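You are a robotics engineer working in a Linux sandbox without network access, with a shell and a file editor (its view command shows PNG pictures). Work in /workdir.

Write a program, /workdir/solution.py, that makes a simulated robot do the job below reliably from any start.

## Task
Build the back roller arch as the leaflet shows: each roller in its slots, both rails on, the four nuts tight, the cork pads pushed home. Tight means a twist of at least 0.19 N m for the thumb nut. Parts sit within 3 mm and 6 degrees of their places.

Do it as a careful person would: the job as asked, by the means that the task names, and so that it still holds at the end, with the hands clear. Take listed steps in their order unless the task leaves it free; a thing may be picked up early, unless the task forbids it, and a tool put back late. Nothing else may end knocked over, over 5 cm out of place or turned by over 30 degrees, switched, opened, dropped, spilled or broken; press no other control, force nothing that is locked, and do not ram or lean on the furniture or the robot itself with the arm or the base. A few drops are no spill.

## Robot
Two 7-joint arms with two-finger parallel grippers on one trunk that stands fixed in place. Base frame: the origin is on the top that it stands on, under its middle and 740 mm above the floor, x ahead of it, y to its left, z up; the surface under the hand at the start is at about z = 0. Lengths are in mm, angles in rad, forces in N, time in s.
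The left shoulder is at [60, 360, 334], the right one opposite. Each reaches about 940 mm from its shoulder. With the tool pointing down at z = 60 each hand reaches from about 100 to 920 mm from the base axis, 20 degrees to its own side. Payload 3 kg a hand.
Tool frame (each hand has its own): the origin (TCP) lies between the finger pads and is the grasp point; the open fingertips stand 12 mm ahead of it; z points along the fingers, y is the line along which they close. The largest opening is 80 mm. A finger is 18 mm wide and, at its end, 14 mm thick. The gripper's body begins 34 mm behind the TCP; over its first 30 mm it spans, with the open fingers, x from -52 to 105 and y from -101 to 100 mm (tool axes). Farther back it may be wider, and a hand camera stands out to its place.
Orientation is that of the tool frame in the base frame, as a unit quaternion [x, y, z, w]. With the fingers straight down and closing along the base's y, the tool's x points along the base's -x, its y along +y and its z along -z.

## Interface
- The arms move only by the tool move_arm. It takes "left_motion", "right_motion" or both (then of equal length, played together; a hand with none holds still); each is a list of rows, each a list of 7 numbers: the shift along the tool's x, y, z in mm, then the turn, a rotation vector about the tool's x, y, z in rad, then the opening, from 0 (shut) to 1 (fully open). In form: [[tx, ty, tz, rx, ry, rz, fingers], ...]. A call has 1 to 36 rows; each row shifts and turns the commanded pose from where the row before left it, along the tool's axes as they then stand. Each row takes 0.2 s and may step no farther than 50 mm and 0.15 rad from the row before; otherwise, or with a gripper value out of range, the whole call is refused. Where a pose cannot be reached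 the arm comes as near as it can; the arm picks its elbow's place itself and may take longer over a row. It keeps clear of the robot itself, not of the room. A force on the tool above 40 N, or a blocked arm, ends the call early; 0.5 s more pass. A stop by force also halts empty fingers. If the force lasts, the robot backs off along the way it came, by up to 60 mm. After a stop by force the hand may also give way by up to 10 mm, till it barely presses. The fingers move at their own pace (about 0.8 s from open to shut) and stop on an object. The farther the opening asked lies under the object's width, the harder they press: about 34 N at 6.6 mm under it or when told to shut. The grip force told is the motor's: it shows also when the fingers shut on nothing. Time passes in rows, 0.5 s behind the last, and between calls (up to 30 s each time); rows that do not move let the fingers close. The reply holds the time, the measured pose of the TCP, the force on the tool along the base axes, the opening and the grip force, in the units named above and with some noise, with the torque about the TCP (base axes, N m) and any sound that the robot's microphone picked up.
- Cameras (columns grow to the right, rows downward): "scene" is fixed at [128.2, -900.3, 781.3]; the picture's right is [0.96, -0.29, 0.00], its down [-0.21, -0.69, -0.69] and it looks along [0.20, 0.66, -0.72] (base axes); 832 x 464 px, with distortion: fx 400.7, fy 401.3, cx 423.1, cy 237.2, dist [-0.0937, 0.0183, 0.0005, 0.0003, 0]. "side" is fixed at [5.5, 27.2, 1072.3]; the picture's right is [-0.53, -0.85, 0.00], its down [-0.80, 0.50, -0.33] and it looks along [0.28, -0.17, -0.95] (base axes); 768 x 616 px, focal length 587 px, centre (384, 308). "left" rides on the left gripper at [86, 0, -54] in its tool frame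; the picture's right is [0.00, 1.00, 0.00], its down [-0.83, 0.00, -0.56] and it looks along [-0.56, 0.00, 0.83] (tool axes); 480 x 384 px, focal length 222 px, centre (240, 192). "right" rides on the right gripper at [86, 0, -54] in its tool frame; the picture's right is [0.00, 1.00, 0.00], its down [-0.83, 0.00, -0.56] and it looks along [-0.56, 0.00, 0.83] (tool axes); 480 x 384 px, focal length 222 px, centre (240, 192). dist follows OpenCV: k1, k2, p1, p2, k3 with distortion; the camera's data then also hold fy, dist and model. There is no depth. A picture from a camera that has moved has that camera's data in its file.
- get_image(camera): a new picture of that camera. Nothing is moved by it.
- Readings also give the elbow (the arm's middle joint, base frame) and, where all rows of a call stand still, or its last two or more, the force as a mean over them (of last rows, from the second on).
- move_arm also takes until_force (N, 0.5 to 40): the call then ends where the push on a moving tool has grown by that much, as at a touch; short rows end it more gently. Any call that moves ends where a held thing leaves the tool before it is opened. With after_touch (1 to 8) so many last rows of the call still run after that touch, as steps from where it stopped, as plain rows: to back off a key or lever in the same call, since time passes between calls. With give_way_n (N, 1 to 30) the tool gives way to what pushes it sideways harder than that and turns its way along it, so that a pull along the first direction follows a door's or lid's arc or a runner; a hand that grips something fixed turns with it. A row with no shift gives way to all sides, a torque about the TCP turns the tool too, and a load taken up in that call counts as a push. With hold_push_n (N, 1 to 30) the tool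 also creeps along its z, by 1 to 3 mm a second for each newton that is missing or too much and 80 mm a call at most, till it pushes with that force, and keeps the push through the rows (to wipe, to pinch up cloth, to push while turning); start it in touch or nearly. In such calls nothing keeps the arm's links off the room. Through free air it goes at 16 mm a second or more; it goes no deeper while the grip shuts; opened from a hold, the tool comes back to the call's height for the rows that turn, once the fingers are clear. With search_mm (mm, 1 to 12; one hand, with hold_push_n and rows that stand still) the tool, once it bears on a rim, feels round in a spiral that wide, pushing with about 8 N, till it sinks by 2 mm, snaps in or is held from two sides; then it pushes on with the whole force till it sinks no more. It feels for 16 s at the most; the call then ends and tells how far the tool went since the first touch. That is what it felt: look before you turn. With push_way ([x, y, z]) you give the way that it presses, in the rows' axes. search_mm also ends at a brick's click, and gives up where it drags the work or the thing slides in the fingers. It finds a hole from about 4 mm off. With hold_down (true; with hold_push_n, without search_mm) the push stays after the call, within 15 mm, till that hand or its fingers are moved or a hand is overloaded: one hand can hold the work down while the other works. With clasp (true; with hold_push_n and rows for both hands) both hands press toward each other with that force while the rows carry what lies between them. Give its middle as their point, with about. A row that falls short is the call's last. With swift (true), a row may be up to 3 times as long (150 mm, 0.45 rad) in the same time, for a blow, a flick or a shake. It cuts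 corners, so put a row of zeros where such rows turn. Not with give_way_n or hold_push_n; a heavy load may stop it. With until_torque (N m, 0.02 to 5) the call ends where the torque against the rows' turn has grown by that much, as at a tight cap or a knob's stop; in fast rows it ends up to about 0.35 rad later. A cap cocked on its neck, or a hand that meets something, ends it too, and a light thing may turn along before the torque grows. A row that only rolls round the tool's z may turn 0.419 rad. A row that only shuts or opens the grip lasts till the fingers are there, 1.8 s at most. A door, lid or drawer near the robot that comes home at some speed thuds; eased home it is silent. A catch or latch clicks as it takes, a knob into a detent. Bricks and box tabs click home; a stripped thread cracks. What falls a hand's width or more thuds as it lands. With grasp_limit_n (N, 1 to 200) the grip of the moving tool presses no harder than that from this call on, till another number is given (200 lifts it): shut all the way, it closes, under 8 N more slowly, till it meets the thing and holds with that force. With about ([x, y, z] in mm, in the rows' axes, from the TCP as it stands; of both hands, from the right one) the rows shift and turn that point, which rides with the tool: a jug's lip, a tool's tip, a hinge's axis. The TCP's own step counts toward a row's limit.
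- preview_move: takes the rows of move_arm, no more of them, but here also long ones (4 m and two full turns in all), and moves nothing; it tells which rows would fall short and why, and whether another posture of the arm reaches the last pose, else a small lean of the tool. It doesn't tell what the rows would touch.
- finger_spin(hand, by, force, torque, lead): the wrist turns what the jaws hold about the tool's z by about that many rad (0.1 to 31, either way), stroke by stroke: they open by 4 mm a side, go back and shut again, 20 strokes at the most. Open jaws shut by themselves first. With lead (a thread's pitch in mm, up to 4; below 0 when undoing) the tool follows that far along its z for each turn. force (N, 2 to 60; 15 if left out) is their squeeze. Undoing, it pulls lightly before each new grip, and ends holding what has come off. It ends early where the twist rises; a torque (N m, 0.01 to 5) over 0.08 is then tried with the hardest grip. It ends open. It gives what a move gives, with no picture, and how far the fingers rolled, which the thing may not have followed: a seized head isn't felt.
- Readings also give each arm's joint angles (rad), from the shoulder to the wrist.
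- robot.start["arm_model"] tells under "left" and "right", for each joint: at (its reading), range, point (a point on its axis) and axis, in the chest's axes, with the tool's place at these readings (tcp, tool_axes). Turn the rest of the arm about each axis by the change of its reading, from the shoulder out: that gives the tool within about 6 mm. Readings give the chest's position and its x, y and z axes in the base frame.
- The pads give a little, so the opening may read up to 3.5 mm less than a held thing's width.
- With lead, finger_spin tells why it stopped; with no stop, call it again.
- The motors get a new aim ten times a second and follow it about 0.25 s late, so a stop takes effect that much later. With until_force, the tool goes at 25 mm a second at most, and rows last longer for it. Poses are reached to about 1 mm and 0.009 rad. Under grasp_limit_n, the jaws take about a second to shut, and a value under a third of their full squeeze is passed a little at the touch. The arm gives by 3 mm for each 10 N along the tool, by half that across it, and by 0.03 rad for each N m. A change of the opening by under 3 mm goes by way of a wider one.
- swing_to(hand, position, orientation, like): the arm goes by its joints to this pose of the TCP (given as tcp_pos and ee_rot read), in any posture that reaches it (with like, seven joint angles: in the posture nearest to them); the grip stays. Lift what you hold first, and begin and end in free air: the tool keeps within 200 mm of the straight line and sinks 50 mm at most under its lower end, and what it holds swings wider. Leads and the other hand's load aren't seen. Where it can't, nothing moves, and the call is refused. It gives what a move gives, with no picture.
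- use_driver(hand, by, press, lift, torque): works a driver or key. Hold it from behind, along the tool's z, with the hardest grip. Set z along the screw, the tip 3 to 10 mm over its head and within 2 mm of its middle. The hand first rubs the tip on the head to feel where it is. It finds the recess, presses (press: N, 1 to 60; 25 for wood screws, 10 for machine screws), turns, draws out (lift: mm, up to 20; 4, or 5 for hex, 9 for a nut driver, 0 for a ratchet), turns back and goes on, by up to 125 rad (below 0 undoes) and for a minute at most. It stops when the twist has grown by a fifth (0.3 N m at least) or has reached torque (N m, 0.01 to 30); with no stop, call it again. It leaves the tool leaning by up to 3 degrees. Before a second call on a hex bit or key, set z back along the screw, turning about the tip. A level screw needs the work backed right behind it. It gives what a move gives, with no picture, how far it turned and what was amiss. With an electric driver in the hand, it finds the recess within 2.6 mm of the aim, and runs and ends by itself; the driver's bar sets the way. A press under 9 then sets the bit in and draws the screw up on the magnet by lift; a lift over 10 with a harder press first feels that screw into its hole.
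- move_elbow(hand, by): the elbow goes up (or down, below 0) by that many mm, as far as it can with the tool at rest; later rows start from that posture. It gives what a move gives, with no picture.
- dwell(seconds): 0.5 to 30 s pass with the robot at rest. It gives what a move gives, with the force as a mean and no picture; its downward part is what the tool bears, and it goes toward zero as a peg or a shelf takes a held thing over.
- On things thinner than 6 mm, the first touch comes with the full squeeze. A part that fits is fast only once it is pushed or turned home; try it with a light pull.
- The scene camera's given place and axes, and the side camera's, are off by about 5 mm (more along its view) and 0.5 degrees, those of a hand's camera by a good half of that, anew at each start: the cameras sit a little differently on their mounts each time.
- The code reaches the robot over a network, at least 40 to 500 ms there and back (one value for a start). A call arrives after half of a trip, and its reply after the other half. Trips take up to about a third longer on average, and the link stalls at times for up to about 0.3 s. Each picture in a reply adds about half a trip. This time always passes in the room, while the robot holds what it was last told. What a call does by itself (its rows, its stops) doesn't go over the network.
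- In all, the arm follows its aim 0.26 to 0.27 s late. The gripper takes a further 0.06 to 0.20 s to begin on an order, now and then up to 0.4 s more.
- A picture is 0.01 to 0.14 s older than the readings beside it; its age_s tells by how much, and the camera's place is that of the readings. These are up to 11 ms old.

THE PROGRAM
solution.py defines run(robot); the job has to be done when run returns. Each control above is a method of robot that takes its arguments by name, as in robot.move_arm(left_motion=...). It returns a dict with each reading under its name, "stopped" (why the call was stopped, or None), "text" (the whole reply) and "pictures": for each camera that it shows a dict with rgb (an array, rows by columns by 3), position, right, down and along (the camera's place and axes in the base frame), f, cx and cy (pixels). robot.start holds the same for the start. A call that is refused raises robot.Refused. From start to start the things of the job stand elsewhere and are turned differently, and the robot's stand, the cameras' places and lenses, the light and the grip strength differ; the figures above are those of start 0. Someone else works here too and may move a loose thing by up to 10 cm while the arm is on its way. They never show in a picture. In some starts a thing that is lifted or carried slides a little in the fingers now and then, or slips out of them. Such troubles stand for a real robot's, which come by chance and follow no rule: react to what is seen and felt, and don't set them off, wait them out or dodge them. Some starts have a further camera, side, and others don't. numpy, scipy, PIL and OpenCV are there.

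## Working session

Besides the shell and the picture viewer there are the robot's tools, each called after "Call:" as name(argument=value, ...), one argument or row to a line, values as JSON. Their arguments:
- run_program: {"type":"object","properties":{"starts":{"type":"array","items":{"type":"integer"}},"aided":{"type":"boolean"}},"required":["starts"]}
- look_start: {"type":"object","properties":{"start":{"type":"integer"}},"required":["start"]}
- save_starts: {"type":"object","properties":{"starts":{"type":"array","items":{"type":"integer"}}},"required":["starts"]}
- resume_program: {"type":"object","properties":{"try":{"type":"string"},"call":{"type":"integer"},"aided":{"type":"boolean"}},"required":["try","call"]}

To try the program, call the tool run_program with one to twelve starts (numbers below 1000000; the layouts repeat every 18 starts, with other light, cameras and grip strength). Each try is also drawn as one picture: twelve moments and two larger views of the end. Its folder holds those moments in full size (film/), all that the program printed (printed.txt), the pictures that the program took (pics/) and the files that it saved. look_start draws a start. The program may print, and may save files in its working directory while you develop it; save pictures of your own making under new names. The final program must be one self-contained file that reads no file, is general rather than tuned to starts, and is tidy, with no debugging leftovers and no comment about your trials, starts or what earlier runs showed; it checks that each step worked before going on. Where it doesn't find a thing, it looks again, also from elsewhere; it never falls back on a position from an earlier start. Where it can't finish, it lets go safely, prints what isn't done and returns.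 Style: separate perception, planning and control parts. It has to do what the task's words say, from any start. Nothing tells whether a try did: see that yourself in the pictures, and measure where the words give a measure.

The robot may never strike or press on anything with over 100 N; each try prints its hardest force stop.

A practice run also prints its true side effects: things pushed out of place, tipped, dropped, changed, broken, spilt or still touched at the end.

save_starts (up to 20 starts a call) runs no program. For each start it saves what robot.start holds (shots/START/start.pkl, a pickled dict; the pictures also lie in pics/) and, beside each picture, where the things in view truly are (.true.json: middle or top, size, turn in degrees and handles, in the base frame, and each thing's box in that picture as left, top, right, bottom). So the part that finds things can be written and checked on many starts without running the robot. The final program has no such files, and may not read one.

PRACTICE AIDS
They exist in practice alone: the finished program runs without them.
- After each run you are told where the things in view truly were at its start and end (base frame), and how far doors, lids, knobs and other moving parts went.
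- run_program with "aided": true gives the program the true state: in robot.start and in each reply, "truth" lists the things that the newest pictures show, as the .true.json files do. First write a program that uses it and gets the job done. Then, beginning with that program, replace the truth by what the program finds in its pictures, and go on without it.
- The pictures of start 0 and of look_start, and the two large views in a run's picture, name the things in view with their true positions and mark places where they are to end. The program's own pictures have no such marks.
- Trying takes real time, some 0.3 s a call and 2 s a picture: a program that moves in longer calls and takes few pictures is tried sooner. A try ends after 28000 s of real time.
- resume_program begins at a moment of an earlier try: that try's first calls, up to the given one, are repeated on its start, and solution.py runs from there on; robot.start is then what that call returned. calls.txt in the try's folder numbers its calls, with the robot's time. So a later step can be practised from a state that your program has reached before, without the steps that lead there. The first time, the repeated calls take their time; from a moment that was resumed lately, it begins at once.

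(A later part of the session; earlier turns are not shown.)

```bash
cd /workdir; ls runs | tail -15; ls runs/043_start239; cat runs/043_start239/printed.txt | head -50; wc -l runs/043_start239/log.txt
```

```text
042_start234
042_start235
042_start236
043_start237
043_start238
043_start239
043_start240
043_start241
043_start242
043_start243
043_start244
043_start245
043_start246
043_start247
043_start248
calls.txt
film
film.png
log.txt
moves.txt
pics
printed.txt
scenes.pkl
solution.py
trace.pkl
Setback: a smooth roller would not go onto its seat.
Setback: no way was found to fetch a rail.
Setback: no way was found to fetch a rail.
Setback: no way was found to fetch a rail.
Setback: no way was found to fetch a rail.
Setback: no way was found to fetch a rail.
Setback: no way was found to fetch a rail.
Setback: no way was found to fetch a rail.
Setback: no way was found to fetch a rail.
Setback: no way was found to fetch a rail.
Setback: no way was found to fetch a rail.
Setback: no way was found to fetch a rail.
Setback: no way was found to fetch a rail.
Not done: 1 x rail not built in, 4 x thumb nut not built in, 2 x cork pad not built in.
341 runs/043_start239/log.txt
```

```bash
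cd /workdir; cat src/80_job.py; cat build.sh
```

```text
# ======================================================================================
# The job: the steps in their order
# ======================================================================================

STATIONS = {'left': [(340, 480), (380, 240), (380, 0), (150, 0)],
            'right': [(150, -680), (380, -740), (380, -490), (380, -240)]}
MOST_SETBACKS, MOST_MOVES = 12, 30


class Job:
    """Surveys the table, then fills seat after seat in the leaflet's order, planning anew after each move."""

    def __init__(self, robot):
        self.scene = Scene()
        self.rig = Rig(robot, self.scene)
        self.fitter = Fitter(self.rig)
        self.in_doubt = False

    def draw_back(self):
        """Takes both hands up and away from whatever may stand at the back of the table."""
        for hand in self.rig.hands.values():
            x, y, z = hand.tool[:3, 3]
            hand.move(pose((min(x, 400), y, max(z, 350)), hand.tool[:3, :3]))

    def sweep_table(self, offset=(0, 0), distance=400):
        views = []
        for side, spots in STATIONS.items():
            self.rig.make_room(side)
            for spot in np.add(spots, offset):
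                views += self.rig.look(side, (*spot, 0), distance, slants=(0, 10))
        return views

    def survey(self):
        """Finds the frame, calibrates the cameras on it, and then maps all else."""
        scene, views = self.scene, self.sweep_table()
        if not scene.spot_frame(views):
            views += self.sweep_table((-50, 90), 340)
            if not scene.spot_frame(views):
                raise Setback('the frame was not found')
        for side in SIDES[::-1]:
            self.rig.make_room(side)
            own = []
            for distance in (300, 230, 230):
                own += self.rig.look(side, scene.frame.middle, distance, own, slants=(15, 30))
            views += own
        calibrate(scene.frame, views, [])
        scene.map_all(views)

    def find(self, kind, views, area=WHOLE_TABLE):
        """Searches the views for a missing thing; True if it is found. A part is then looked at from close by."""
        missing = self.scene.missing(kind)
        if views and kind not in STEPS:
            self.scene.add_upright(kind, views, area)
        elif views:
            for spot in self.scene.traces(kind, views, area):
                close = self.rig.look_around(spot, 3 * [150 + kind.radius], slants=(25, 45))
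                if self.scene.add_stray(kind, close + nearest_views(views, spot, 2), spot):
                    break
        return self.scene.missing(kind) < missing

    def search_for(self, body, check_neighbours):
        """Looks for a lost thing around its last place; True if it is found. What lies near may have moved too."""
        scene, views, spot = self.scene, [], body.middle * (1, 1, 0)
        if body is scene.frame:
            return scene.find_frame_again(self.rig.look_around(spot, (330, 330)))
        for distances in ((260, 260), (340, 340)):
            if scene.missing(body.kind):
                views = self.rig.look_around(spot, distances, views)
                if check_neighbours:
                    scene.check([near for near in scene.others(scene.frame) if length(near.middle - spot) < 150], views)
                if self.find(body.kind, views, area_around(spot, 200 + body.kind.radius)):
                    return True
        return not scene.missing(body.kind)

    def search_lost(self):
        first = list(self.scene.lost)
        while self.scene.lost:
            body = self.scene.lost.pop(np.argmax([body.kind in STEPS for body in self.scene.lost]))
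            self.in_doubt |= not self.search_for(body, body in first)

    def look_again(self):
        """Goes over the whole table once more, from other viewpoints, for all that may have moved."""
        scene = self.scene
        views = self.sweep_table(self.rig.random.uniform(-90, 90, 2), 340)
        if not scene.remeasure(scene.frame, views):
            scene.find_frame_again(views)
        scene.check(scene.others(scene.frame), views)
        self.search_lost()
        for kind in scene.COUNTS:
            while scene.missing(kind) and self.find(kind, views):
                pass
        scene.sort_out(views)
        self.in_doubt = False

    def next_move(self):
        """Brings the scene up to date and plans one move towards the next part's seat."""
        scene, arms, failures = self.scene, self.rig.arms, self.fitter.failures
        if self.rig.load:
            return plan_onward(scene, arms, failures, self.rig.load)
        self.search_lost()
        kind = scene.next_kind()
        if self.in_doubt or not scene.loose(kind):
            self.look_again()
        if not scene.loose(kind):
            raise Setback(f'a {kind.name} was not found')
        return plan_move(scene, arms, failures, kind)

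    def advance(self):
        """Makes one move."""
        if not self.scene.room:
            self.draw_back()
            self.survey()
        plan = self.next_move()
        note_plan(self, plan)  # dev
        if plan:
            self.fitter.carry_out(plan)
        elif self.rig.load:
            self.scene.lose(self.rig.load.body)
            self.fitter.give_up_load()
        else:
            self.in_doubt = True
            raise Setback(f'no way was found to fetch a {self.scene.next_kind().name}')

    def open_seats(self):
        return {kind: len(seats) for kind in STEPS if (seats := self.scene.free_seats(kind))}

    def fill_seat(self):
        """Makes moves until one more part is built in; False if that seems hopeless."""
        before, setbacks = self.open_seats(), 0
        for _ in range(MOST_MOVES):
            try:
                self.advance()
            except Setback as setback:
                note('SETBACK', setback)  # dev
                print(f'Setback: {setback}.')
                setbacks += 1
                self.in_doubt |= isinstance(setback, Bump) or setbacks % 4 == 0
            if self.open_seats() != before or setbacks == MOST_SETBACKS:
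                break
        return self.open_seats() != before

    def finish(self):
        """Empties the hands and takes them clear."""
        if self.rig.load:
            self.fitter.give_up_load()
        for side in 2 * SIDES:
            with suppress(Setback):
                self.rig.park(side)

    def report(self):
        undone = [f'{count} x {kind.name} not built in' for kind, count in self.open_seats().items()]
        if self.fitter.slack_nuts:
            undone.append(f'{self.fitter.slack_nuts} x {NUT.name} down, but not shown to be tight')
        return 'Not done: ' + ', '.join(undone) + '.' if undone else 'The arch is built.'


def run(robot):
    job = Job(robot)
    try:
        while job.open_seats() and job.fill_seat():
            pass
    finally:
        job.finish()
        print(job.report())
#!/bin/bash
# usage: build.sh [final | extra files...]
cd /workdir
if [ "$1" = final ]; then cat src/*.py | grep -v '# dev$' | sed 's/Refused as refusal:/Refused:/' > solution.py
else cat src/*.py "$@" dev/trace.py > solution.py; fi
python3 -m py_compile solution.py && wc -l solution.py; rm -rf __pycache__
```

```bash
cd /workdir; cut -c1-220 runs/043_start239/log.txt | head -230
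```

```text
69 #51    cand leaflet<521.8 -163.7 0.0|-1.4 0.0 0.0> score 0.66 sup 0.79 col 0.70 spr 0.31
69 #51    cand leaflet<435.8 480.0 0.0|0.0 0.0 -0.0> score 0.62 sup 0.10 col 0.68 spr 0.31
69 #51    cand leaflet<444.0 508.2 -0.0|4.1 0.0 0.0> score 0.58 sup 0.15 col 0.79 spr 0.45
69 #51    cand leaflet<505.5 -852.9 0.0|-0.2 0.0 -0.0> score 0.52 sup 0.03 col 0.47 spr 1.22
69 #51    cand leaflet<524.8 -36.0 0.0|-2.4 0.0 -0.0> score 0.50 sup 0.30 col 0.53 spr 0.36
69 #51 found leaflet<521.8 -163.7 0.0|-1.4 0.0 0.0> 0.79 0.31  ousts []
69 #51    cand rail<221.1 -157.8 0.0|-90.1 0.0 0.0> score 0.91 sup 0.84 col 0.95 spr 0.11
69 #51    cand rail<489.4 -175.8 0.0|-90.8 -0.0 -0.0> score 0.62 sup 0.84 col 0.69 spr 0.15
69 #51    cand rail<-52.9 -905.6 -0.0|-91.1 -0.0 0.0> score 0.31 sup 0.11 col 0.78 spr 0.94
69 #51    cand rail<-53.9 -863.8 -0.0|-91.5 0.0 0.0> score 0.29 sup 0.08 col 0.47 spr 0.89
69 #51    cand rail<-48.9 -946.6 -0.0|-89.7 -0.0 0.0> score 0.29 sup 0.19 col 0.86 spr 0.69
69 #51    cand rail<483.8 -60.0 0.0|-83.6 0.0 0.0> score 0.28 sup 0.16 col 0.40 spr 0.35
69 #51 found rail<221.1 -157.8 0.0|-90.1 0.0 0.0> 0.84 0.11  ousts []
69 #51 found rail<489.4 -175.8 0.0|-90.8 -0.0 -0.0> 0.84 0.15  ousts []
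69 #51    cand ball roller<305.9 -412.7 24.0|-5.1 -0.0 -0.0> score 0.68 sup 0.57 col 0.89 spr 0.15
69 #51    cand ball roller<546.8 250.9 18.0|-0.6 0.0 0.0> score 0.60 sup 0.51 col 0.86 spr 0.23
69 #51    cand ball roller<35.5 -1037.4 24.0|17.2 0.0 -0.0> score 0.51 sup 0.20 col 0.74 spr 0.73
69 #51    cand ball roller<92.7 -1043.7 18.0|18.5 0.0 -0.0> score 0.51 sup 0.09 col 0.77 spr 0.91
69 #51    cand ball roller<439.5 370.3 18.0|-91.9 0.0 0.0> score 0.44 sup 0.28 col 0.79 spr 0.30
69 #51    cand ball roller<448.6 337.5 18.0|-92.5 -0.0 0.0> score 0.43 sup 0.24 col 0.76 spr 0.32
69 #51 found ball roller<305.9 -412.7 24.0|-5.1 -0.0 -0.0> 0.57 0.15  ousts []
69 #51 found ball roller<546.8 250.9 18.0|-0.6 0.0 0.0> 0.51 0.23  ousts []
69 #51    cand smooth roller<296.2 -523.7 24.0|-5.5 -0.0 0.0> score 0.65 sup 0.59 col 0.84 spr 0.17
69 #51    cand smooth roller<315.3 261.8 18.0|-16.1 -0.0 -0.0> score 0.55 sup 0.65 col 0.93 spr 0.15
69 #51    cand smooth roller<-42.5 -996.9 24.0|-85.6 -0.0 0.0> score 0.41 sup 0.22 col 0.93 spr 0.67
69 #51    cand smooth roller<-45.5 -923.9 24.0|-88.3 -0.0 -0.0> score 0.41 sup 0.26 col 0.98 spr 0.52
69 #51    cand smooth roller<-16.1 -922.2 24.0|-85.7 0.0 0.0> score 0.40 sup 0.17 col 0.95 spr 0.57
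69 #51    cand smooth roller<-58.6 222.1 18.0|-76.0 0.0 -0.0> score 0.32 sup 0.23 col 0.98 spr 2.31
69 #51 found smooth roller<315.3 261.8 18.0|-16.1 -0.0 -0.0> 0.65 0.15  ousts []
69 #51 found smooth roller<296.2 -523.7 24.0|-5.5 -0.0 0.0> 0.59 0.17  ousts []
69 #51    cand long rack<295.2 92.6 0.0|-90.0 0.0 0.0> score 0.66 sup 0.31 col 0.57 spr 0.09
69 #51    cand long rack<298.4 -496.9 0.0|84.8 -0.0 -0.0> score 0.62 sup 0.60 col 0.92 spr 0.08
69 #51    cand long rack<295.3 118.9 0.0|-90.0 -0.0 0.0> score 0.51 sup 0.31 col 0.63 spr 0.11
69 #51    cand long rack<292.5 -559.9 0.0|-92.7 -0.0 -0.0> score 0.39 sup 0.26 col 0.57 spr 0.12
69 #51    cand long rack<301.4 -464.3 0.0|84.8 -0.0 0.0> score 0.35 sup 0.23 col 0.67 spr 0.11
69 #51 found long rack<298.4 -496.9 0.0|84.8 -0.0 -0.0> 0.60 0.08  ousts []
69 #51    cand short rack<295.2 120.5 0.0|-90.0 0.0 0.0> score 0.86 sup 0.51 col 0.96 spr 0.08
69 #51    cand short rack<427.2 119.4 0.0|90.0 0.0 0.0> score 0.34 sup 0.28 col 0.63 spr 0.12
69 #51    cand short rack<427.2 120.5 0.0|90.0 0.0 0.0> score 0.34 sup 0.31 col 0.65 spr 0.13
69 #51    cand short rack<163.2 120.3 0.0|-90.0 0.0 0.0> score 0.34 sup 0.31 col 0.66 spr 0.15
69 #51    cand short rack<163.2 120.3 0.0|-90.0 0.0 0.0> score 0.32 sup 0.31 col 0.66 spr 0.16
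69 #51 found short rack<295.2 120.5 0.0|-90.0 0.0 0.0> 0.51 0.08  ousts []
69 #51    cand cork pad<477.4 175.1 0.0|-7.4 -0.0 0.0> score 0.79 sup 0.77 col 1.00 spr 0.26
69 #51    cand cork pad<451.1 80.7 0.0|-16.1 -0.0 -0.0> score 0.75 sup 0.90 col 0.99 spr 0.24
69 #51    cand cork pad<407.7 -692.0 0.0|-38.3 -0.0 0.0> score 0.58 sup 0.47 col 0.80 spr 0.35
69 #51    cand cork pad<311.1 -468.0 -0.0|-3.4 0.0 0.0> score 0.57 sup 0.36 col 0.87 spr 0.37
69 #51    cand cork pad<141.9 54.5 -0.0|80.7 0.0 -0.0> score 0.48 sup 0.36 col 0.82 spr 0.38
69 #51    cand cork pad<349.8 -1028.5 -0.0|-0.5 0.0 0.0> score 0.46 sup 0.26 col 0.88 spr 0.77
69 #51 found cork pad<451.1 80.7 0.0|-16.1 -0.0 -0.0> 0.90 0.24  ousts []
69 #51 found cork pad<477.4 175.1 0.0|-7.4 -0.0 0.0> 0.77 0.26  ousts []
69 #51    cand ridged roller<300.9 -468.4 24.0|-5.1 -0.0 0.0> score 0.72 sup 0.69 col 0.98 spr 0.18
69 #51    cand ridged roller<396.8 -684.2 18.0|-37.4 0.0 0.0> score 0.66 sup 0.69 col 0.89 spr 0.16
69 #51    cand ridged roller<140.0 42.6 18.0|79.1 -0.0 -0.0> score 0.60 sup 0.62 col 0.88 spr 0.16
69 #51    cand ridged roller<330.3 -1018.8 18.0|-9.5 -0.0 0.0> score 0.40 sup 0.13 col 0.88 spr 1.10
69 #51    cand ridged roller<380.1 -1025.7 18.0|0.0 -0.0 -0.0> score 0.35 sup 0.26 col 0.80 spr 0.47
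69 #51    cand ridged roller<370.7 -474.4 24.0|-4.7 -0.0 -0.0> score 0.35 sup 0.44 col 0.59 spr 0.24
69 #51    cand ridged roller<480.0 -982.5 18.0|-86.1 0.0 -0.0> score 0.34 sup 0.22 col 0.88 spr 0.44
69 #51 found ridged roller<300.9 -468.4 24.0|-5.1 -0.0 0.0> 0.69 0.18  ousts []
69 #51 found ridged roller<396.8 -684.2 18.0|-37.4 0.0 0.0> 0.69 0.16  ousts []
69 #51 found ridged roller<140.0 42.6 18.0|79.1 -0.0 -0.0> 0.62 0.16  ousts []
69 #51    cand thumb nut<508.0 -436.0 0.0|-0.0 -0.0 -0.0> score 0.80 sup 0.78 col 0.90 spr 0.16
69 #51    cand thumb nut<474.6 -566.1 0.0|-2.0 -0.0 -0.0> score 0.67 sup 0.75 col 0.86 spr 0.19
69 #51    cand thumb nut<374.9 398.0 -0.0|-0.7 0.0 0.0> score 0.65 sup 0.38 col 0.76 spr 0.26
69 #51    cand thumb nut<441.9 -510.0 0.0|0.0 -0.0 -0.0> score 0.62 sup 0.74 col 0.91 spr 0.18
69 #51    cand thumb nut<424.0 -425.6 0.0|2.9 -0.0 0.0> score 0.49 sup 0.76 col 0.68 spr 0.15
69 #51    cand thumb nut<481.5 583.6 0.0|-0.1 0.0 -0.0> score 0.34 sup 0.22 col 0.85 spr 0.65
69 #51    cand thumb nut<481.6 537.7 0.0|-0.9 0.0 -0.0> score 0.33 sup 0.16 col 0.89 spr 0.58
69 #51    cand thumb nut<507.1 530.6 -0.0|-0.8 0.0 0.0> score 0.33 sup 0.20 col 0.94 spr 0.55
69 #51 found thumb nut<508.0 -436.0 0.0|-0.0 -0.0 -0.0> 0.78 0.16  ousts []
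69 #51 found thumb nut<474.6 -566.1 0.0|-2.0 -0.0 -0.0> 0.75 0.19  ousts []
69 #51 found thumb nut<441.9 -510.0 0.0|0.0 -0.0 -0.0> 0.74 0.18  ousts []
69 #51 found thumb nut<424.0 -425.6 0.0|2.9 -0.0 0.0> 0.76 0.15  ousts []
69 #51 PLAN Transfer ridged roller<396.8 -684.2 18.0|-37.4 0.0 0.0> right <396.8 -684.2 18.0|-37.4 0.0 0.0> -> [0. 0.] <355.6 -178.9 69.5|-0.6 -0.0 -0.0> 0.39
99 #58   fit ridged roller<396.5 -684.2 18.0|-37.2 0.0 0.0> moved [0.30 0.22] sh 0.81 sup 0.77 col 0.91 spr 0.12 
112 #68   fit ridged roller<355.5 -179.2 169.3|-0.3 0.2 0.2> moved [0.94 0.33] sh 0.90 sup 0.89 col 0.93 spr 0.41 
112 #68   fit frame<355.6 -179.1 -0.0|-90.6 -0.0 0.0> moved [0.26 0.04] sh 0.81 sup 0.75 col 0.82 spr 0.06 
114 #71   fit ridged roller<356.2 -179.2 111.6|-0.8 -0.1 -0.2> moved [0.11 0.20] sh 0.90 sup 0.86 col 0.93 spr 0.42 
114 #71   fit frame<355.5 -178.9 -0.0|-90.6 -0.0 0.0> moved [0.25 0.01] sh 0.81 sup 0.76 col 0.58 spr 0.07 
120 #73   lowered [0.63] False
124 #77   fit frame<355.3 -178.7 -0.0|-90.6 -0.0 0.0> moved [0.27 0.01] sh 0.82 sup 0.75 col 0.69 spr 0.06 
124 #77   fit ridged roller<355.1 -178.7 67.8|-0.9 0.1 -0.6> moved [0.22 0.72] sh 0.81 sup 0.78 col 0.92 spr 0.36 
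124 #77   seat error [0.22 0.34]
124 #77 PLAN Transfer ridged roller<140.0 42.6 18.0|79.1 -0.0 -0.0> right <140.0 42.6 18.0|79.1 4.0 -0.0> -> [-80.   0.] <356.1 -98.7 55.8|-1.2 4.0 -8.0> 2.77
131 #82   fit ridged roller<140.1 42.4 18.0|79.1 -0.0 -0.0> moved [0.29 0.05] sh 0.84 sup 0.82 col 0.90 spr 0.11 
144 #92   fit ridged roller<357.2 -99.5 155.3|-0.4 -0.6 -7.9> moved [0.34 0.33] sh 0.91 sup 0.87 col 0.86 spr 0.45 
144 #92   fit frame<355.6 -179.0 -0.0|-90.6 -0.0 0.0> moved [0.41 0.01] sh 0.82 sup 0.77 col 0.61 spr 0.06 
147 #95   fit ridged roller<356.5 -97.9 98.0|-0.6 -0.1 -7.7> moved [0.11 0.22] sh 0.91 sup 0.89 col 0.86 spr 0.45 
147 #95   fit frame<355.7 -178.8 -0.0|-90.6 -0.0 0.0> moved [0.22 0.01] sh 0.80 sup 0.76 col 0.59 spr 0.08 
152 #97   lowered [0.42] False
155 #101   fit frame<355.5 -178.7 -0.0|-90.6 -0.0 0.0> moved [0.24 0.01] sh 0.81 sup 0.76 col 0.67 spr 0.07 
155 #101   fit ridged roller<356.1 -99.2 54.3|-0.6 -0.0 0.0> moved [0.52 0.06] sh 0.75 sup 0.69 col 0.87 spr 0.40 
155 #101   seat error [0.52 0.05]
155 #101 PLAN Transfer ridged roller<300.9 -468.4 24.0|-5.1 -0.0 0.0> right <300.9 -468.4 24.0|173.8 -7.9 8.1> -> [80.  0.] <354.6 -258.7 55.8|-179.5 -7.9 -8.1> 6.85
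166 #106   fit ridged roller<301.6 -468.5 24.0|-5.2 -0.0 0.0> moved [0.72 0.09] sh 0.76 sup 0.75 col 0.96 spr 0.13 
179 #116   fit ridged roller<353.1 -258.5 155.7|-0.7 0.2 16.0> moved [1.20 0.19] sh 0.92 sup 0.92 col 1.00 spr 0.31 
179 #116   fit frame<355.6 -178.6 -0.0|-90.6 -0.0 0.0> moved [0.10 0.02] sh 0.81 sup 0.79 col 0.89 spr 0.07 
181 #119   fit ridged roller<354.3 -258.2 98.2|-0.6 0.2 15.9> moved [0.14 0.07] sh 0.92 sup 0.90 col 1.00 spr 0.31 
181 #119   fit frame<355.6 -178.6 -0.0|-90.6 -0.0 0.0> moved [0.12 0.02] sh 0.81 sup 0.80 col 0.99 spr 0.11 
186 #121   lowered [0.3] False
190 #125   fit frame<355.6 -178.6 -0.0|-90.6 -0.0 0.0> moved [0.07 0.00] sh 0.83 sup 0.82 col 0.96 spr 0.09 
190 #125   fit ridged roller<354.4 -259.1 53.8|-0.5 0.1 -0.3> moved [0.82 0.31] sh 0.83 sup 0.73 col 0.93 spr 0.36 
190 #125   seat error [0.82 0.12]
190 #125 PLAN Transfer ball roller<305.9 -412.7 24.0|-5.1 -0.0 -0.0> left <306.0 -411.8 29.9|174.9 0.0 8.0> -> [-40.   0.] <356.0 -138.6 72.1|179.4 0.0 0.0> 5.35
211 #132   fit ball roller<305.9 -412.6 24.0|-5.2 -0.0 -0.0> moved [0.03 0.15] sh 0.80 sup 0.69 col 0.81 spr 0.15 
224 #142   fit ball roller<355.2 -138.3 165.6|-1.1 0.2 8.1> moved [0.83 0.50] sh 0.87 sup 0.90 col 0.75 spr 0.43 
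224 #142   fit frame<355.9 -178.6 -0.0|-90.7 -0.0 0.0> moved [0.27 0.07] sh 0.78 sup 0.71 col 1.00 spr 0.06 
227 #145   fit ball roller<356.0 -137.5 108.0|-0.7 -0.1 7.9> moved [0.18 0.09] sh 0.91 sup 0.92 col 0.73 spr 0.42 
227 #145   fit frame<355.6 -178.5 -0.0|-90.7 -0.0 0.0> moved [0.31 0.01] sh 0.79 sup 0.77 col 0.98 spr 0.08 
232 #147   lowered [0.93] False
236 #151   fit frame<355.5 -178.8 -0.0|-90.7 -0.0 0.0> moved [0.26 0.01] sh 0.79 sup 0.75 col 0.96 spr 0.07 
236 #151   nudged 0.70 0.63
236 #151   fit ball roller<354.9 -138.2 63.8|-0.6 -0.1 -0.1> moved [1.44 0.16] sh 0.73 sup 0.68 col 0.80 spr 0.59 
236 #151   seat error [1.44 0.10]
236 #151 PLAN Transfer ball roller<546.8 250.9 18.0|-0.6 0.0 0.0> left <618.8 249.6 22.0|-0.6 0.0 8.0> -> aside <192.0 118.9 24.8|-0.0 -0.0 16.0> 18.27
250 #157   fit ball roller<545.9 251.2 18.0|0.4 0.0 0.0> moved [1.02 0.99] sh 0.64 sup 0.47 col 0.91 spr 0.26 
263 #167   fit ball roller<122.1 120.6 69.2|-0.1 0.2 8.1> moved [2.12 0.24] sh 0.83 sup 0.72 col 0.89 spr 1.01 
271 #172 PLAN Transfer ball roller<120.0 120.0 18.0|0.0 0.0 0.0> right <120.0 120.0 18.0|180.0 -0.0 0.0> -> [40.  0.] <355.0 -218.8 66.1|-0.7 -0.0 8.0> 2.92
284 #179   fit ball roller<120.2 121.8 18.0|-0.1 -0.0 -0.0> moved [1.78 0.15] sh 0.68 sup 0.61 col 0.87 spr 0.16 
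299 #189   fit ball roller<354.8 -218.9 165.0|179.2 1.4 -7.7> moved [0.82 1.61] sh 0.84 sup 0.68 col 0.79 spr 3.30 
299 #189   fit frame<355.5 -178.9 -0.0|-90.6 -0.0 0.0> moved [0.16 0.06] sh 0.80 sup 0.76 col 0.74 spr 0.06 
301 #192   fit ball roller<355.1 -218.2 108.3|179.6 -1.7 -8.0> moved [0.79 1.71] sh 0.95 sup 0.95 col 0.72 spr 2.84 
301 #192   fit frame<355.5 -178.7 -0.0|-90.6 -0.0 0.0> moved [0.24 0.01] sh 0.82 sup 0.77 col 0.78 spr 0.07 
306 #194   lowered [1.03] False
310 #198   fit frame<355.5 -179.1 -0.0|-90.6 -0.0 0.0> moved [0.40 0.01] sh 0.82 sup 0.77 col 0.60 spr 0.07 
310 #198   fit ball roller<354.9 -219.3 64.2|-0.5 0.0 -0.0> moved [0.52 0.10] sh 0.80 sup 0.70 col 0.71 spr 0.54 
310 #198   seat error [0.52 0.10]
310 #198 PLAN Transfer smooth roller<315.3 261.8 18.0|-16.1 -0.0 -0.0> right <315.3 261.8 18.0|-16.1 -0.0 -0.0> -> [-120.    0.] <356.7 -59.1 38.7|179.4 0.0 16.0> 4.05
320 #203   fit smooth roller<315.2 261.7 18.0|-15.9 -0.0 -0.0> moved [0.06 0.10] sh 0.71 sup 0.71 col 0.67 spr 0.15 
338 #213   fit smooth roller<356.1 -59.3 138.5|179.3 -2.0 15.9> moved [0.76 1.88] sh 0.82 sup 0.79 col 0.82 spr 1.71 
338 #213   fit frame<355.7 -178.8 -0.0|-90.6 -0.0 0.0> moved [0.41 0.02] sh 0.74 sup 0.73 col 0.92 spr 0.08 
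340 #216   fit smooth roller<357.4 -57.5 80.8|180.0 1.6 15.8> moved [0.66 1.61] sh 0.90 sup 0.90 col 0.80 spr 1.62 
340 #216   fit frame<355.7 -178.9 -0.0|-90.6 -0.0 0.0> moved [0.15 0.01] sh 0.81 sup 0.75 col 1.00 spr 0.13 
344 #218   lowered [17.4] True
346 #221   fit smooth roller<357.5 -57.9 76.9|-178.7 6.4 16.4> moved [0.28 6.64] sh 0.93 sup 0.94 col 0.60 spr 1.11 
346 #221   fit frame<355.4 -178.7 -0.0|-90.7 -0.0 0.0> moved [0.35 0.02] sh 0.82 sup 0.79 col 1.00 spr 0.14 
348 #222 SETBACK a smooth roller would not go onto its seat
348 #222 PLAN Transfer smooth roller<357.5 -57.9 76.9|-178.7 6.4 16.4> right None -> [-120.    0.] <356.2 -58.7 39.1|1.6 -5.6 -24.1> 9.45
358 #225   fit smooth roller<356.9 -58.7 138.4|-0.8 0.0 -23.9> moved [0.10 0.15] sh 0.89 sup 0.86 col 0.60 spr 1.13 
358 #225   fit frame<355.5 -178.8 -0.0|-90.6 -0.0 0.0> moved [0.13 0.04] sh 0.80 sup 0.72 col 0.62 spr 0.06 
360 #228   fit smooth roller<357.7 -59.7 81.0|-0.8 -0.1 -23.9> moved [0.08 0.33] sh 0.90 sup 0.93 col 0.59 spr 1.13 
360 #228   fit frame<355.6 -179.1 -0.0|-90.6 -0.0 0.0> moved [0.34 0.01] sh 0.82 sup 0.76 col 0.56 spr 0.10 
365 #230   lowered [1.68] False
369 #234   fit frame<355.4 -179.0 -0.0|-90.6 -0.0 0.0> moved [0.22 0.01] sh 0.79 sup 0.68 col 0.62 spr 0.09 
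369 #234   fit smooth roller<356.1 -59.3 36.8|-0.7 0.0 0.1> moved [0.69 0.17] sh 0.79 sup 0.77 col 0.44 spr 0.47 
369 #234   seat error [0.69 0.10]
369 #234 PLAN Transfer smooth roller<296.2 -523.7 24.0|-5.5 -0.0 0.0> right <296.1 -524.5 29.9|-5.5 -0.0 8.0> -> [120.   0.] <354.1 -299.9 44.6|-0.6 -0.0 8.0> 5.99
377 #239   fit smooth roller<295.2 -524.9 24.0|-5.6 -0.0 0.0> moved [1.53 0.14] sh 0.63 sup 0.54 col 0.52 spr 0.17 
388 #248   fit smooth roller<355.1 -299.1 137.4|-0.3 1.1 0.3> moved [1.40 1.21] sh 0.85 sup 0.82 col 0.34 spr 1.63 
388 #248   fit frame<355.6 -178.7 -0.0|-90.6 -0.0 0.0> moved [0.42 0.02] sh 0.81 sup 0.74 col 0.61 spr 0.10 
390 #251   fit smooth roller<353.2 -298.3 81.8|-0.5 0.1 0.1> moved [0.10 0.17] sh 0.84 sup 0.69 col 0.40 spr 1.65 
390 #251   fit frame<355.3 -178.8 -0.0|-90.6 -0.0 0.0> moved [0.34 0.03] sh 0.80 sup 0.73 col 0.62 spr 0.15 
395 #253   lowered [1.14] False
399 #257   fit frame<355.4 -178.7 -0.0|-90.6 -0.0 0.0> moved [0.13 0.02] sh 0.82 sup 0.74 col 0.54 spr 0.13 
399 #257   fit smooth roller<354.0 -298.9 36.4|-0.4 -0.1 0.0> moved [0.88 0.23] sh 0.78 sup 0.77 col 0.39 spr 0.53 
399 #257   seat error [0.88 0.23]
399 #257 PLAN Transfer rail<221.1 -157.8 0.0|-90.1 0.0 0.0> left <220.3 -179.8 53.9|89.9 -0.0 -6.0> -> [ 0. 66.] <422.3 -157.4 95.9|-90.6 -0.0 -6.0> 6.36
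415 #263   fit rail<221.5 -157.6 0.0|-90.2 0.0 0.0> moved [0.47 0.02] sh 0.95 sup 0.87 col 1.00 spr 0.53 
431 #273   fit rail<422.1 -179.0 143.0|89.5 -0.3 -0.5> moved [0.81 0.74] sh 0.90 sup 0.84 col None spr 1.05 
431 #273   fit frame<355.7 -178.9 -0.0|-90.7 -0.0 0.0> moved [0.34 0.06] sh 0.80 sup 0.66 col None spr 0.25 
443 #283   fit rail<423.2 -179.6 65.4|89.6 -0.2 -0.4> moved [0.43 0.35] sh 0.81 sup 0.78 col 0.80 spr 0.75 
443 #283   fit frame<355.8 -179.1 -0.0|-90.6 -0.0 0.0> moved [0.22 0.07] sh 0.78 sup 0.75 col 0.96 spr 0.11 
448 #289   fit rail<421.1 -180.8 42.0|89.4 0.8 1.2> moved [2.16 1.46] sh 0.77 sup 0.73 col 0.58 spr 0.89 
448 #289   lowered [14.27  9.82] False
453 #295   fit frame<355.9 -179.1 -0.0|-90.7 -0.0 0.0> moved [0.09 0.10] sh 0.76 sup 0.71 col 1.00 spr 0.10 
453 #295   nudged 0.66 0.66
453 #295   fit rail<421.7 -179.4 34.6|-90.7 1.2 -0.4> moved [4.67 1.22] sh 0.71 sup 0.61 col 0.92 spr 1.18 
453 #295   seat error [7.69 1.22]
472 #307   fit frame<355.4 -178.9 -0.0|-90.6 -0.0 0.0> moved [0.50 0.09] sh 0.73 sup 0.69 col 0.79 spr 0.07 
472 #307   fit rail<421.5 -179.8 30.2|-90.5 -0.1 0.1> moved [0.32 0.18] sh 0.78 sup 0.68 col 0.73 spr 0.49 
472 #307   seat error [0.65 0.18]
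472 #307 PLAN Transfer cork pad<451.1 80.7 0.0|-16.1 -0.0 -0.0> left <451.1 80.7 18.3|-16.1 -0.0 -0.0> -> aside <150.0 -120.0 21.3|-150.0 -0.0 0.0> 28.24
507 #315   fit cork pad<450.8 80.3 0.0|-16.1 -0.0 -0.0> moved [0.60 0.05] sh 0.81 sup 0.82 col 1.00 spr 0.19 
521 #325   fit cork pad<150.0 -120.2 52.7|-150.0 -0.1 -0.1> moved [0.17 0.12] sh 0.90 sup 0.74 col 1.00 spr 0.53 
529 #330 PLAN shove rail<489.4 -175.8 0.0|-90.8 -0.0 -0.0> right <490.8 -265.8 55.7|-0.8 15.0 35.0> [  1. 100.   0.] 0 18.99
552 #338   fit rail<489.3 -175.7 0.0|-90.8 0.0 -0.0> moved [0.19 0.04] sh 0.86 sup 0.86 col 0.41 spr 0.16 
562 #343 lost rail<490.7 -77.2 0.0|-90.8 0.0 -0.0>
570 #350   trace rail [523.69 -50.24  75.34] 0.56
570 #350   trace rail [ 487.69 -254.24   53.27] 0.39
589 #360    cand rail<490.2 -79.7 0.5|-90.6 -0.0 0.2> sup 0.83 col 0.77 spr 0.38
589 #360    cand rail<490.2 -79.7 0.5|-90.6 -0.0 0.2> sup 0.83 col 0.77 spr 0.38
589 #360    cand rail<490.2 -79.7 0.5|-90.6 -0.0 0.2> sup 0.83 col 0.77 spr 0.38
589 #360    cand rail<490.2 -79.7 0.5|-90.6 -0.0 0.2> sup 0.83 col 0.77 spr 0.38
589 #360 stray rail<490.1 -79.7 0.1|-90.6 -0.0 0.0> tilt 0.00 q0.83 s0.1 
589 #360 PLAN Transfer rail<490.1 -79.7 0.1|-90.6 -0.0 0.0> left <489.1 -57.7 53.9|-90.6 -0.0 11.0> -> [  0. -66.] <288.4 -156.2 95.8|-90.6 -0.0 11.0> 7.99
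612 #368   fit rail<489.8 -79.4 0.1|-90.6 -0.0 0.0> moved [0.47 0.00] sh 0.79 sup 0.79 col 0.91 spr 0.49 
626 #378   fit rail<288.8 -178.7 143.3|-90.9 0.3 0.6> moved [0.70 0.76] sh 0.77 sup 0.68 col 0.99 spr 0.77 
626 #378   fit frame<355.3 -178.9 -0.0|-90.6 -0.0 0.0> moved [0.12 0.04] sh 0.64 sup 0.61 col None spr 0.23 
637 #387   fit rail<289.9 -177.4 65.4|-90.9 0.2 0.5> moved [0.43 0.28] sh 0.79 sup 0.75 col 0.93 spr 0.65 
637 #387   fit frame<355.6 -179.0 -0.0|-90.6 -0.0 0.0> moved [0.30 0.06] sh 0.76 sup 0.73 col 0.95 spr 0.10 
642 #393   nudged 0.62 0.75
642 #393   fit rail<289.0 -179.5 41.9|-90.5 0.1 -0.0> moved [0.72 0.22] sh 0.77 sup 0.74 col 0.92 spr 0.75 
642 #393   lowered [12.18 11.68] False
647 #399   fit frame<355.4 -179.1 -0.0|-90.6 -0.0 0.0> moved [0.19 0.01] sh 0.75 sup 0.66 col 0.89 spr 0.11 
647 #399   nudged 0.44 0.52
647 #399   fit rail<289.0 -179.0 44.5|-90.2 4.5 2.9> moved [14.55 5.38] sh 0.54 sup 0.51 col 0.84 spr 1.09 
647 #399   seat error [26.46 5.38]
658 #405 lost rail<289.0 -179.0 44.5|-90.2 4.5 2.9>
666 #411   fit frame<355.5 -178.8 -0.0|-90.6 -0.0 0.0> moved [0.30 0.04] sh 0.56 sup 0.44 col 0.35 spr 0.07 
666 #411   fit rail<289.5 -178.6 30.1|-90.7 -0.1 0.0> moved [0.52 0.11] sh 0.85 sup 0.65 col 0.82 spr 0.42 
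666 #411   seat error [0.66 0.11]
672 #417   trace rail [ 276.  -193.1   73.5] 0.44
672 #417   trace rail [300.    -1.1   59.22] 0.38
685 #426    cand rail<289.6 -178.8 30.3|-90.7 0.0 -0.0> sup 0.76 col 0.83 spr 0.34
685 #426    cand rail<289.6 -178.8 30.3|-90.7 0.0 -0.0> sup 0.76 col 0.83 spr 0.34
685 #426    cand rail<289.6 -178.8 30.3|-90.7 0.0 -0.0> sup 0.76 col 0.83 spr 0.34
685 #426    cand rail<289.6 -178.8 30.3|-90.7 0.0 -0.0> sup 0.76 col 0.83 spr 0.34
685 #426 stray rail<289.6 -178.8 30.3|-90.7 0.0 -0.0> tilt 0.06 q0.76 s0.3 
685 #426 SETBACK no way was found to fetch a rail
732 #454   fit frame<355.3 -179.0 -0.0|-90.6 -0.0 0.0> moved [0.28 0.01] sh 0.75 sup 0.68 col 0.90 spr 0.07 
732 #454   fit leaflet<522.1 -163.0 0.0|-1.5 0.0 0.0> moved [0.72 0.06] sh 0.99 sup 0.99 col 0.81 spr 0.64 
732 #454   fit long rack<298.1 -496.8 0.0|84.8 -0.0 -0.0> moved [0.35 0.00] sh 0.67 sup 0.51 col 0.88 spr 0.07 
732 #454   fit short rack<295.1 120.3 0.0|-90.0 0.0 0.0> moved [0.29 0.02] sh 0.63 sup 0.43 col 0.95 spr 0.08 
732 #454   fit cork pad<149.8 -119.3 -0.0|30.0 -0.0 -0.0> moved [0.71 0.03] sh 0.86 sup 0.82 col 0.98 spr 0.21 
732 #454   fit cork pad<477.4 175.4 0.0|-7.2 -0.0 0.0> moved [0.27 0.16] sh 0.91 sup 0.87 col 1.00 spr 0.22 
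732 #454   fit thumb nut<507.7 -435.9 0.0|1.7 -0.0 -0.0> moved [0.30 1.74] sh 0.80 sup 0.78 col 0.90 spr 0.15 
732 #454   fit thumb nut<474.5 -566.4 0.0|0.6 -0.0 -0.0> moved [0.29 2.68] sh 0.80 sup 0.72 col 0.65 spr 0.17 
732 #454   fit thumb nut<441.8 -510.1 0.0|-1.5 -0.0 -0.0> moved [0.16 1.48] sh 0.80 sup 0.77 col 0.71 spr 0.14 
732 #454   fit thumb nut<423.8 -425.6 0.0|5.8 -0.0 -0.0> moved [0.20 2.92] sh 0.78 sup 0.66 col 0.85 spr 0.13 
732 #454   fit rail<289.4 -178.7 30.3|-90.7 0.0 -0.0> moved [0.23 0.04] sh 0.71 sup 0.68 col 0.99 spr 0.20 
732 #454 SETBACK no way was found to fetch a rail
768 #482   fit frame<355.5 -178.9 -0.0|-90.7 -0.0 0.0> moved [0.21 0.03] sh 0.78 sup 0.71 col 0.84 spr 0.07 
768 #482   fit leaflet<521.9 -162.6 0.0|-1.5 0.0 0.0> moved [0.46 0.06] sh 0.92 sup 0.82 col 0.81 spr 0.27 
768 #482   fit long rack<298.0 -496.4 0.0|84.8 -0.0 -0.0> moved [0.40 0.01] sh 0.70 sup 0.52 col 0.96 spr 0.08 
768 #482   fit short rack<295.2 120.5 0.0|-90.0 0.0 0.0> moved [0.29 0.04] sh 0.69 sup 0.50 col 0.97 spr 0.09 
768 #482   fit cork pad<150.9 -121.3 -0.0|30.8 -0.0 -0.0> moved [2.25 0.80] sh 0.47 sup 0.45 col 0.93 spr 0.57 
768 #482   fit cork pad<477.5 175.1 0.0|-7.3 -0.0 0.0> moved [0.31 0.05] sh 0.87 sup 0.82 col 1.00 spr 0.21 
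768 #482   fit thumb nut<507.8 -435.8 0.0|3.5 -0.0 -0.0> moved [0.14 1.79] sh 0.78 sup 0.76 col 0.69 spr 0.18 
768 #482   fit thumb nut<474.6 -566.1 0.0|1.2 -0.0 -0.0> moved [0.38 0.52] sh 0.78 sup 0.76 col 0.98 spr 0.14 
768 #482   fit thumb nut<441.6 -510.1 0.0|-0.3 -0.0 -0.0> moved [0.13 1.11] sh 0.75 sup 0.74 col 0.83 spr 0.14 
768 #482   fit thumb nut<423.9 -425.6 0.0|5.4 -0.0 0.0> moved [0.16 0.37] sh 0.79 sup 0.79 col 0.98 spr 0.18 
```

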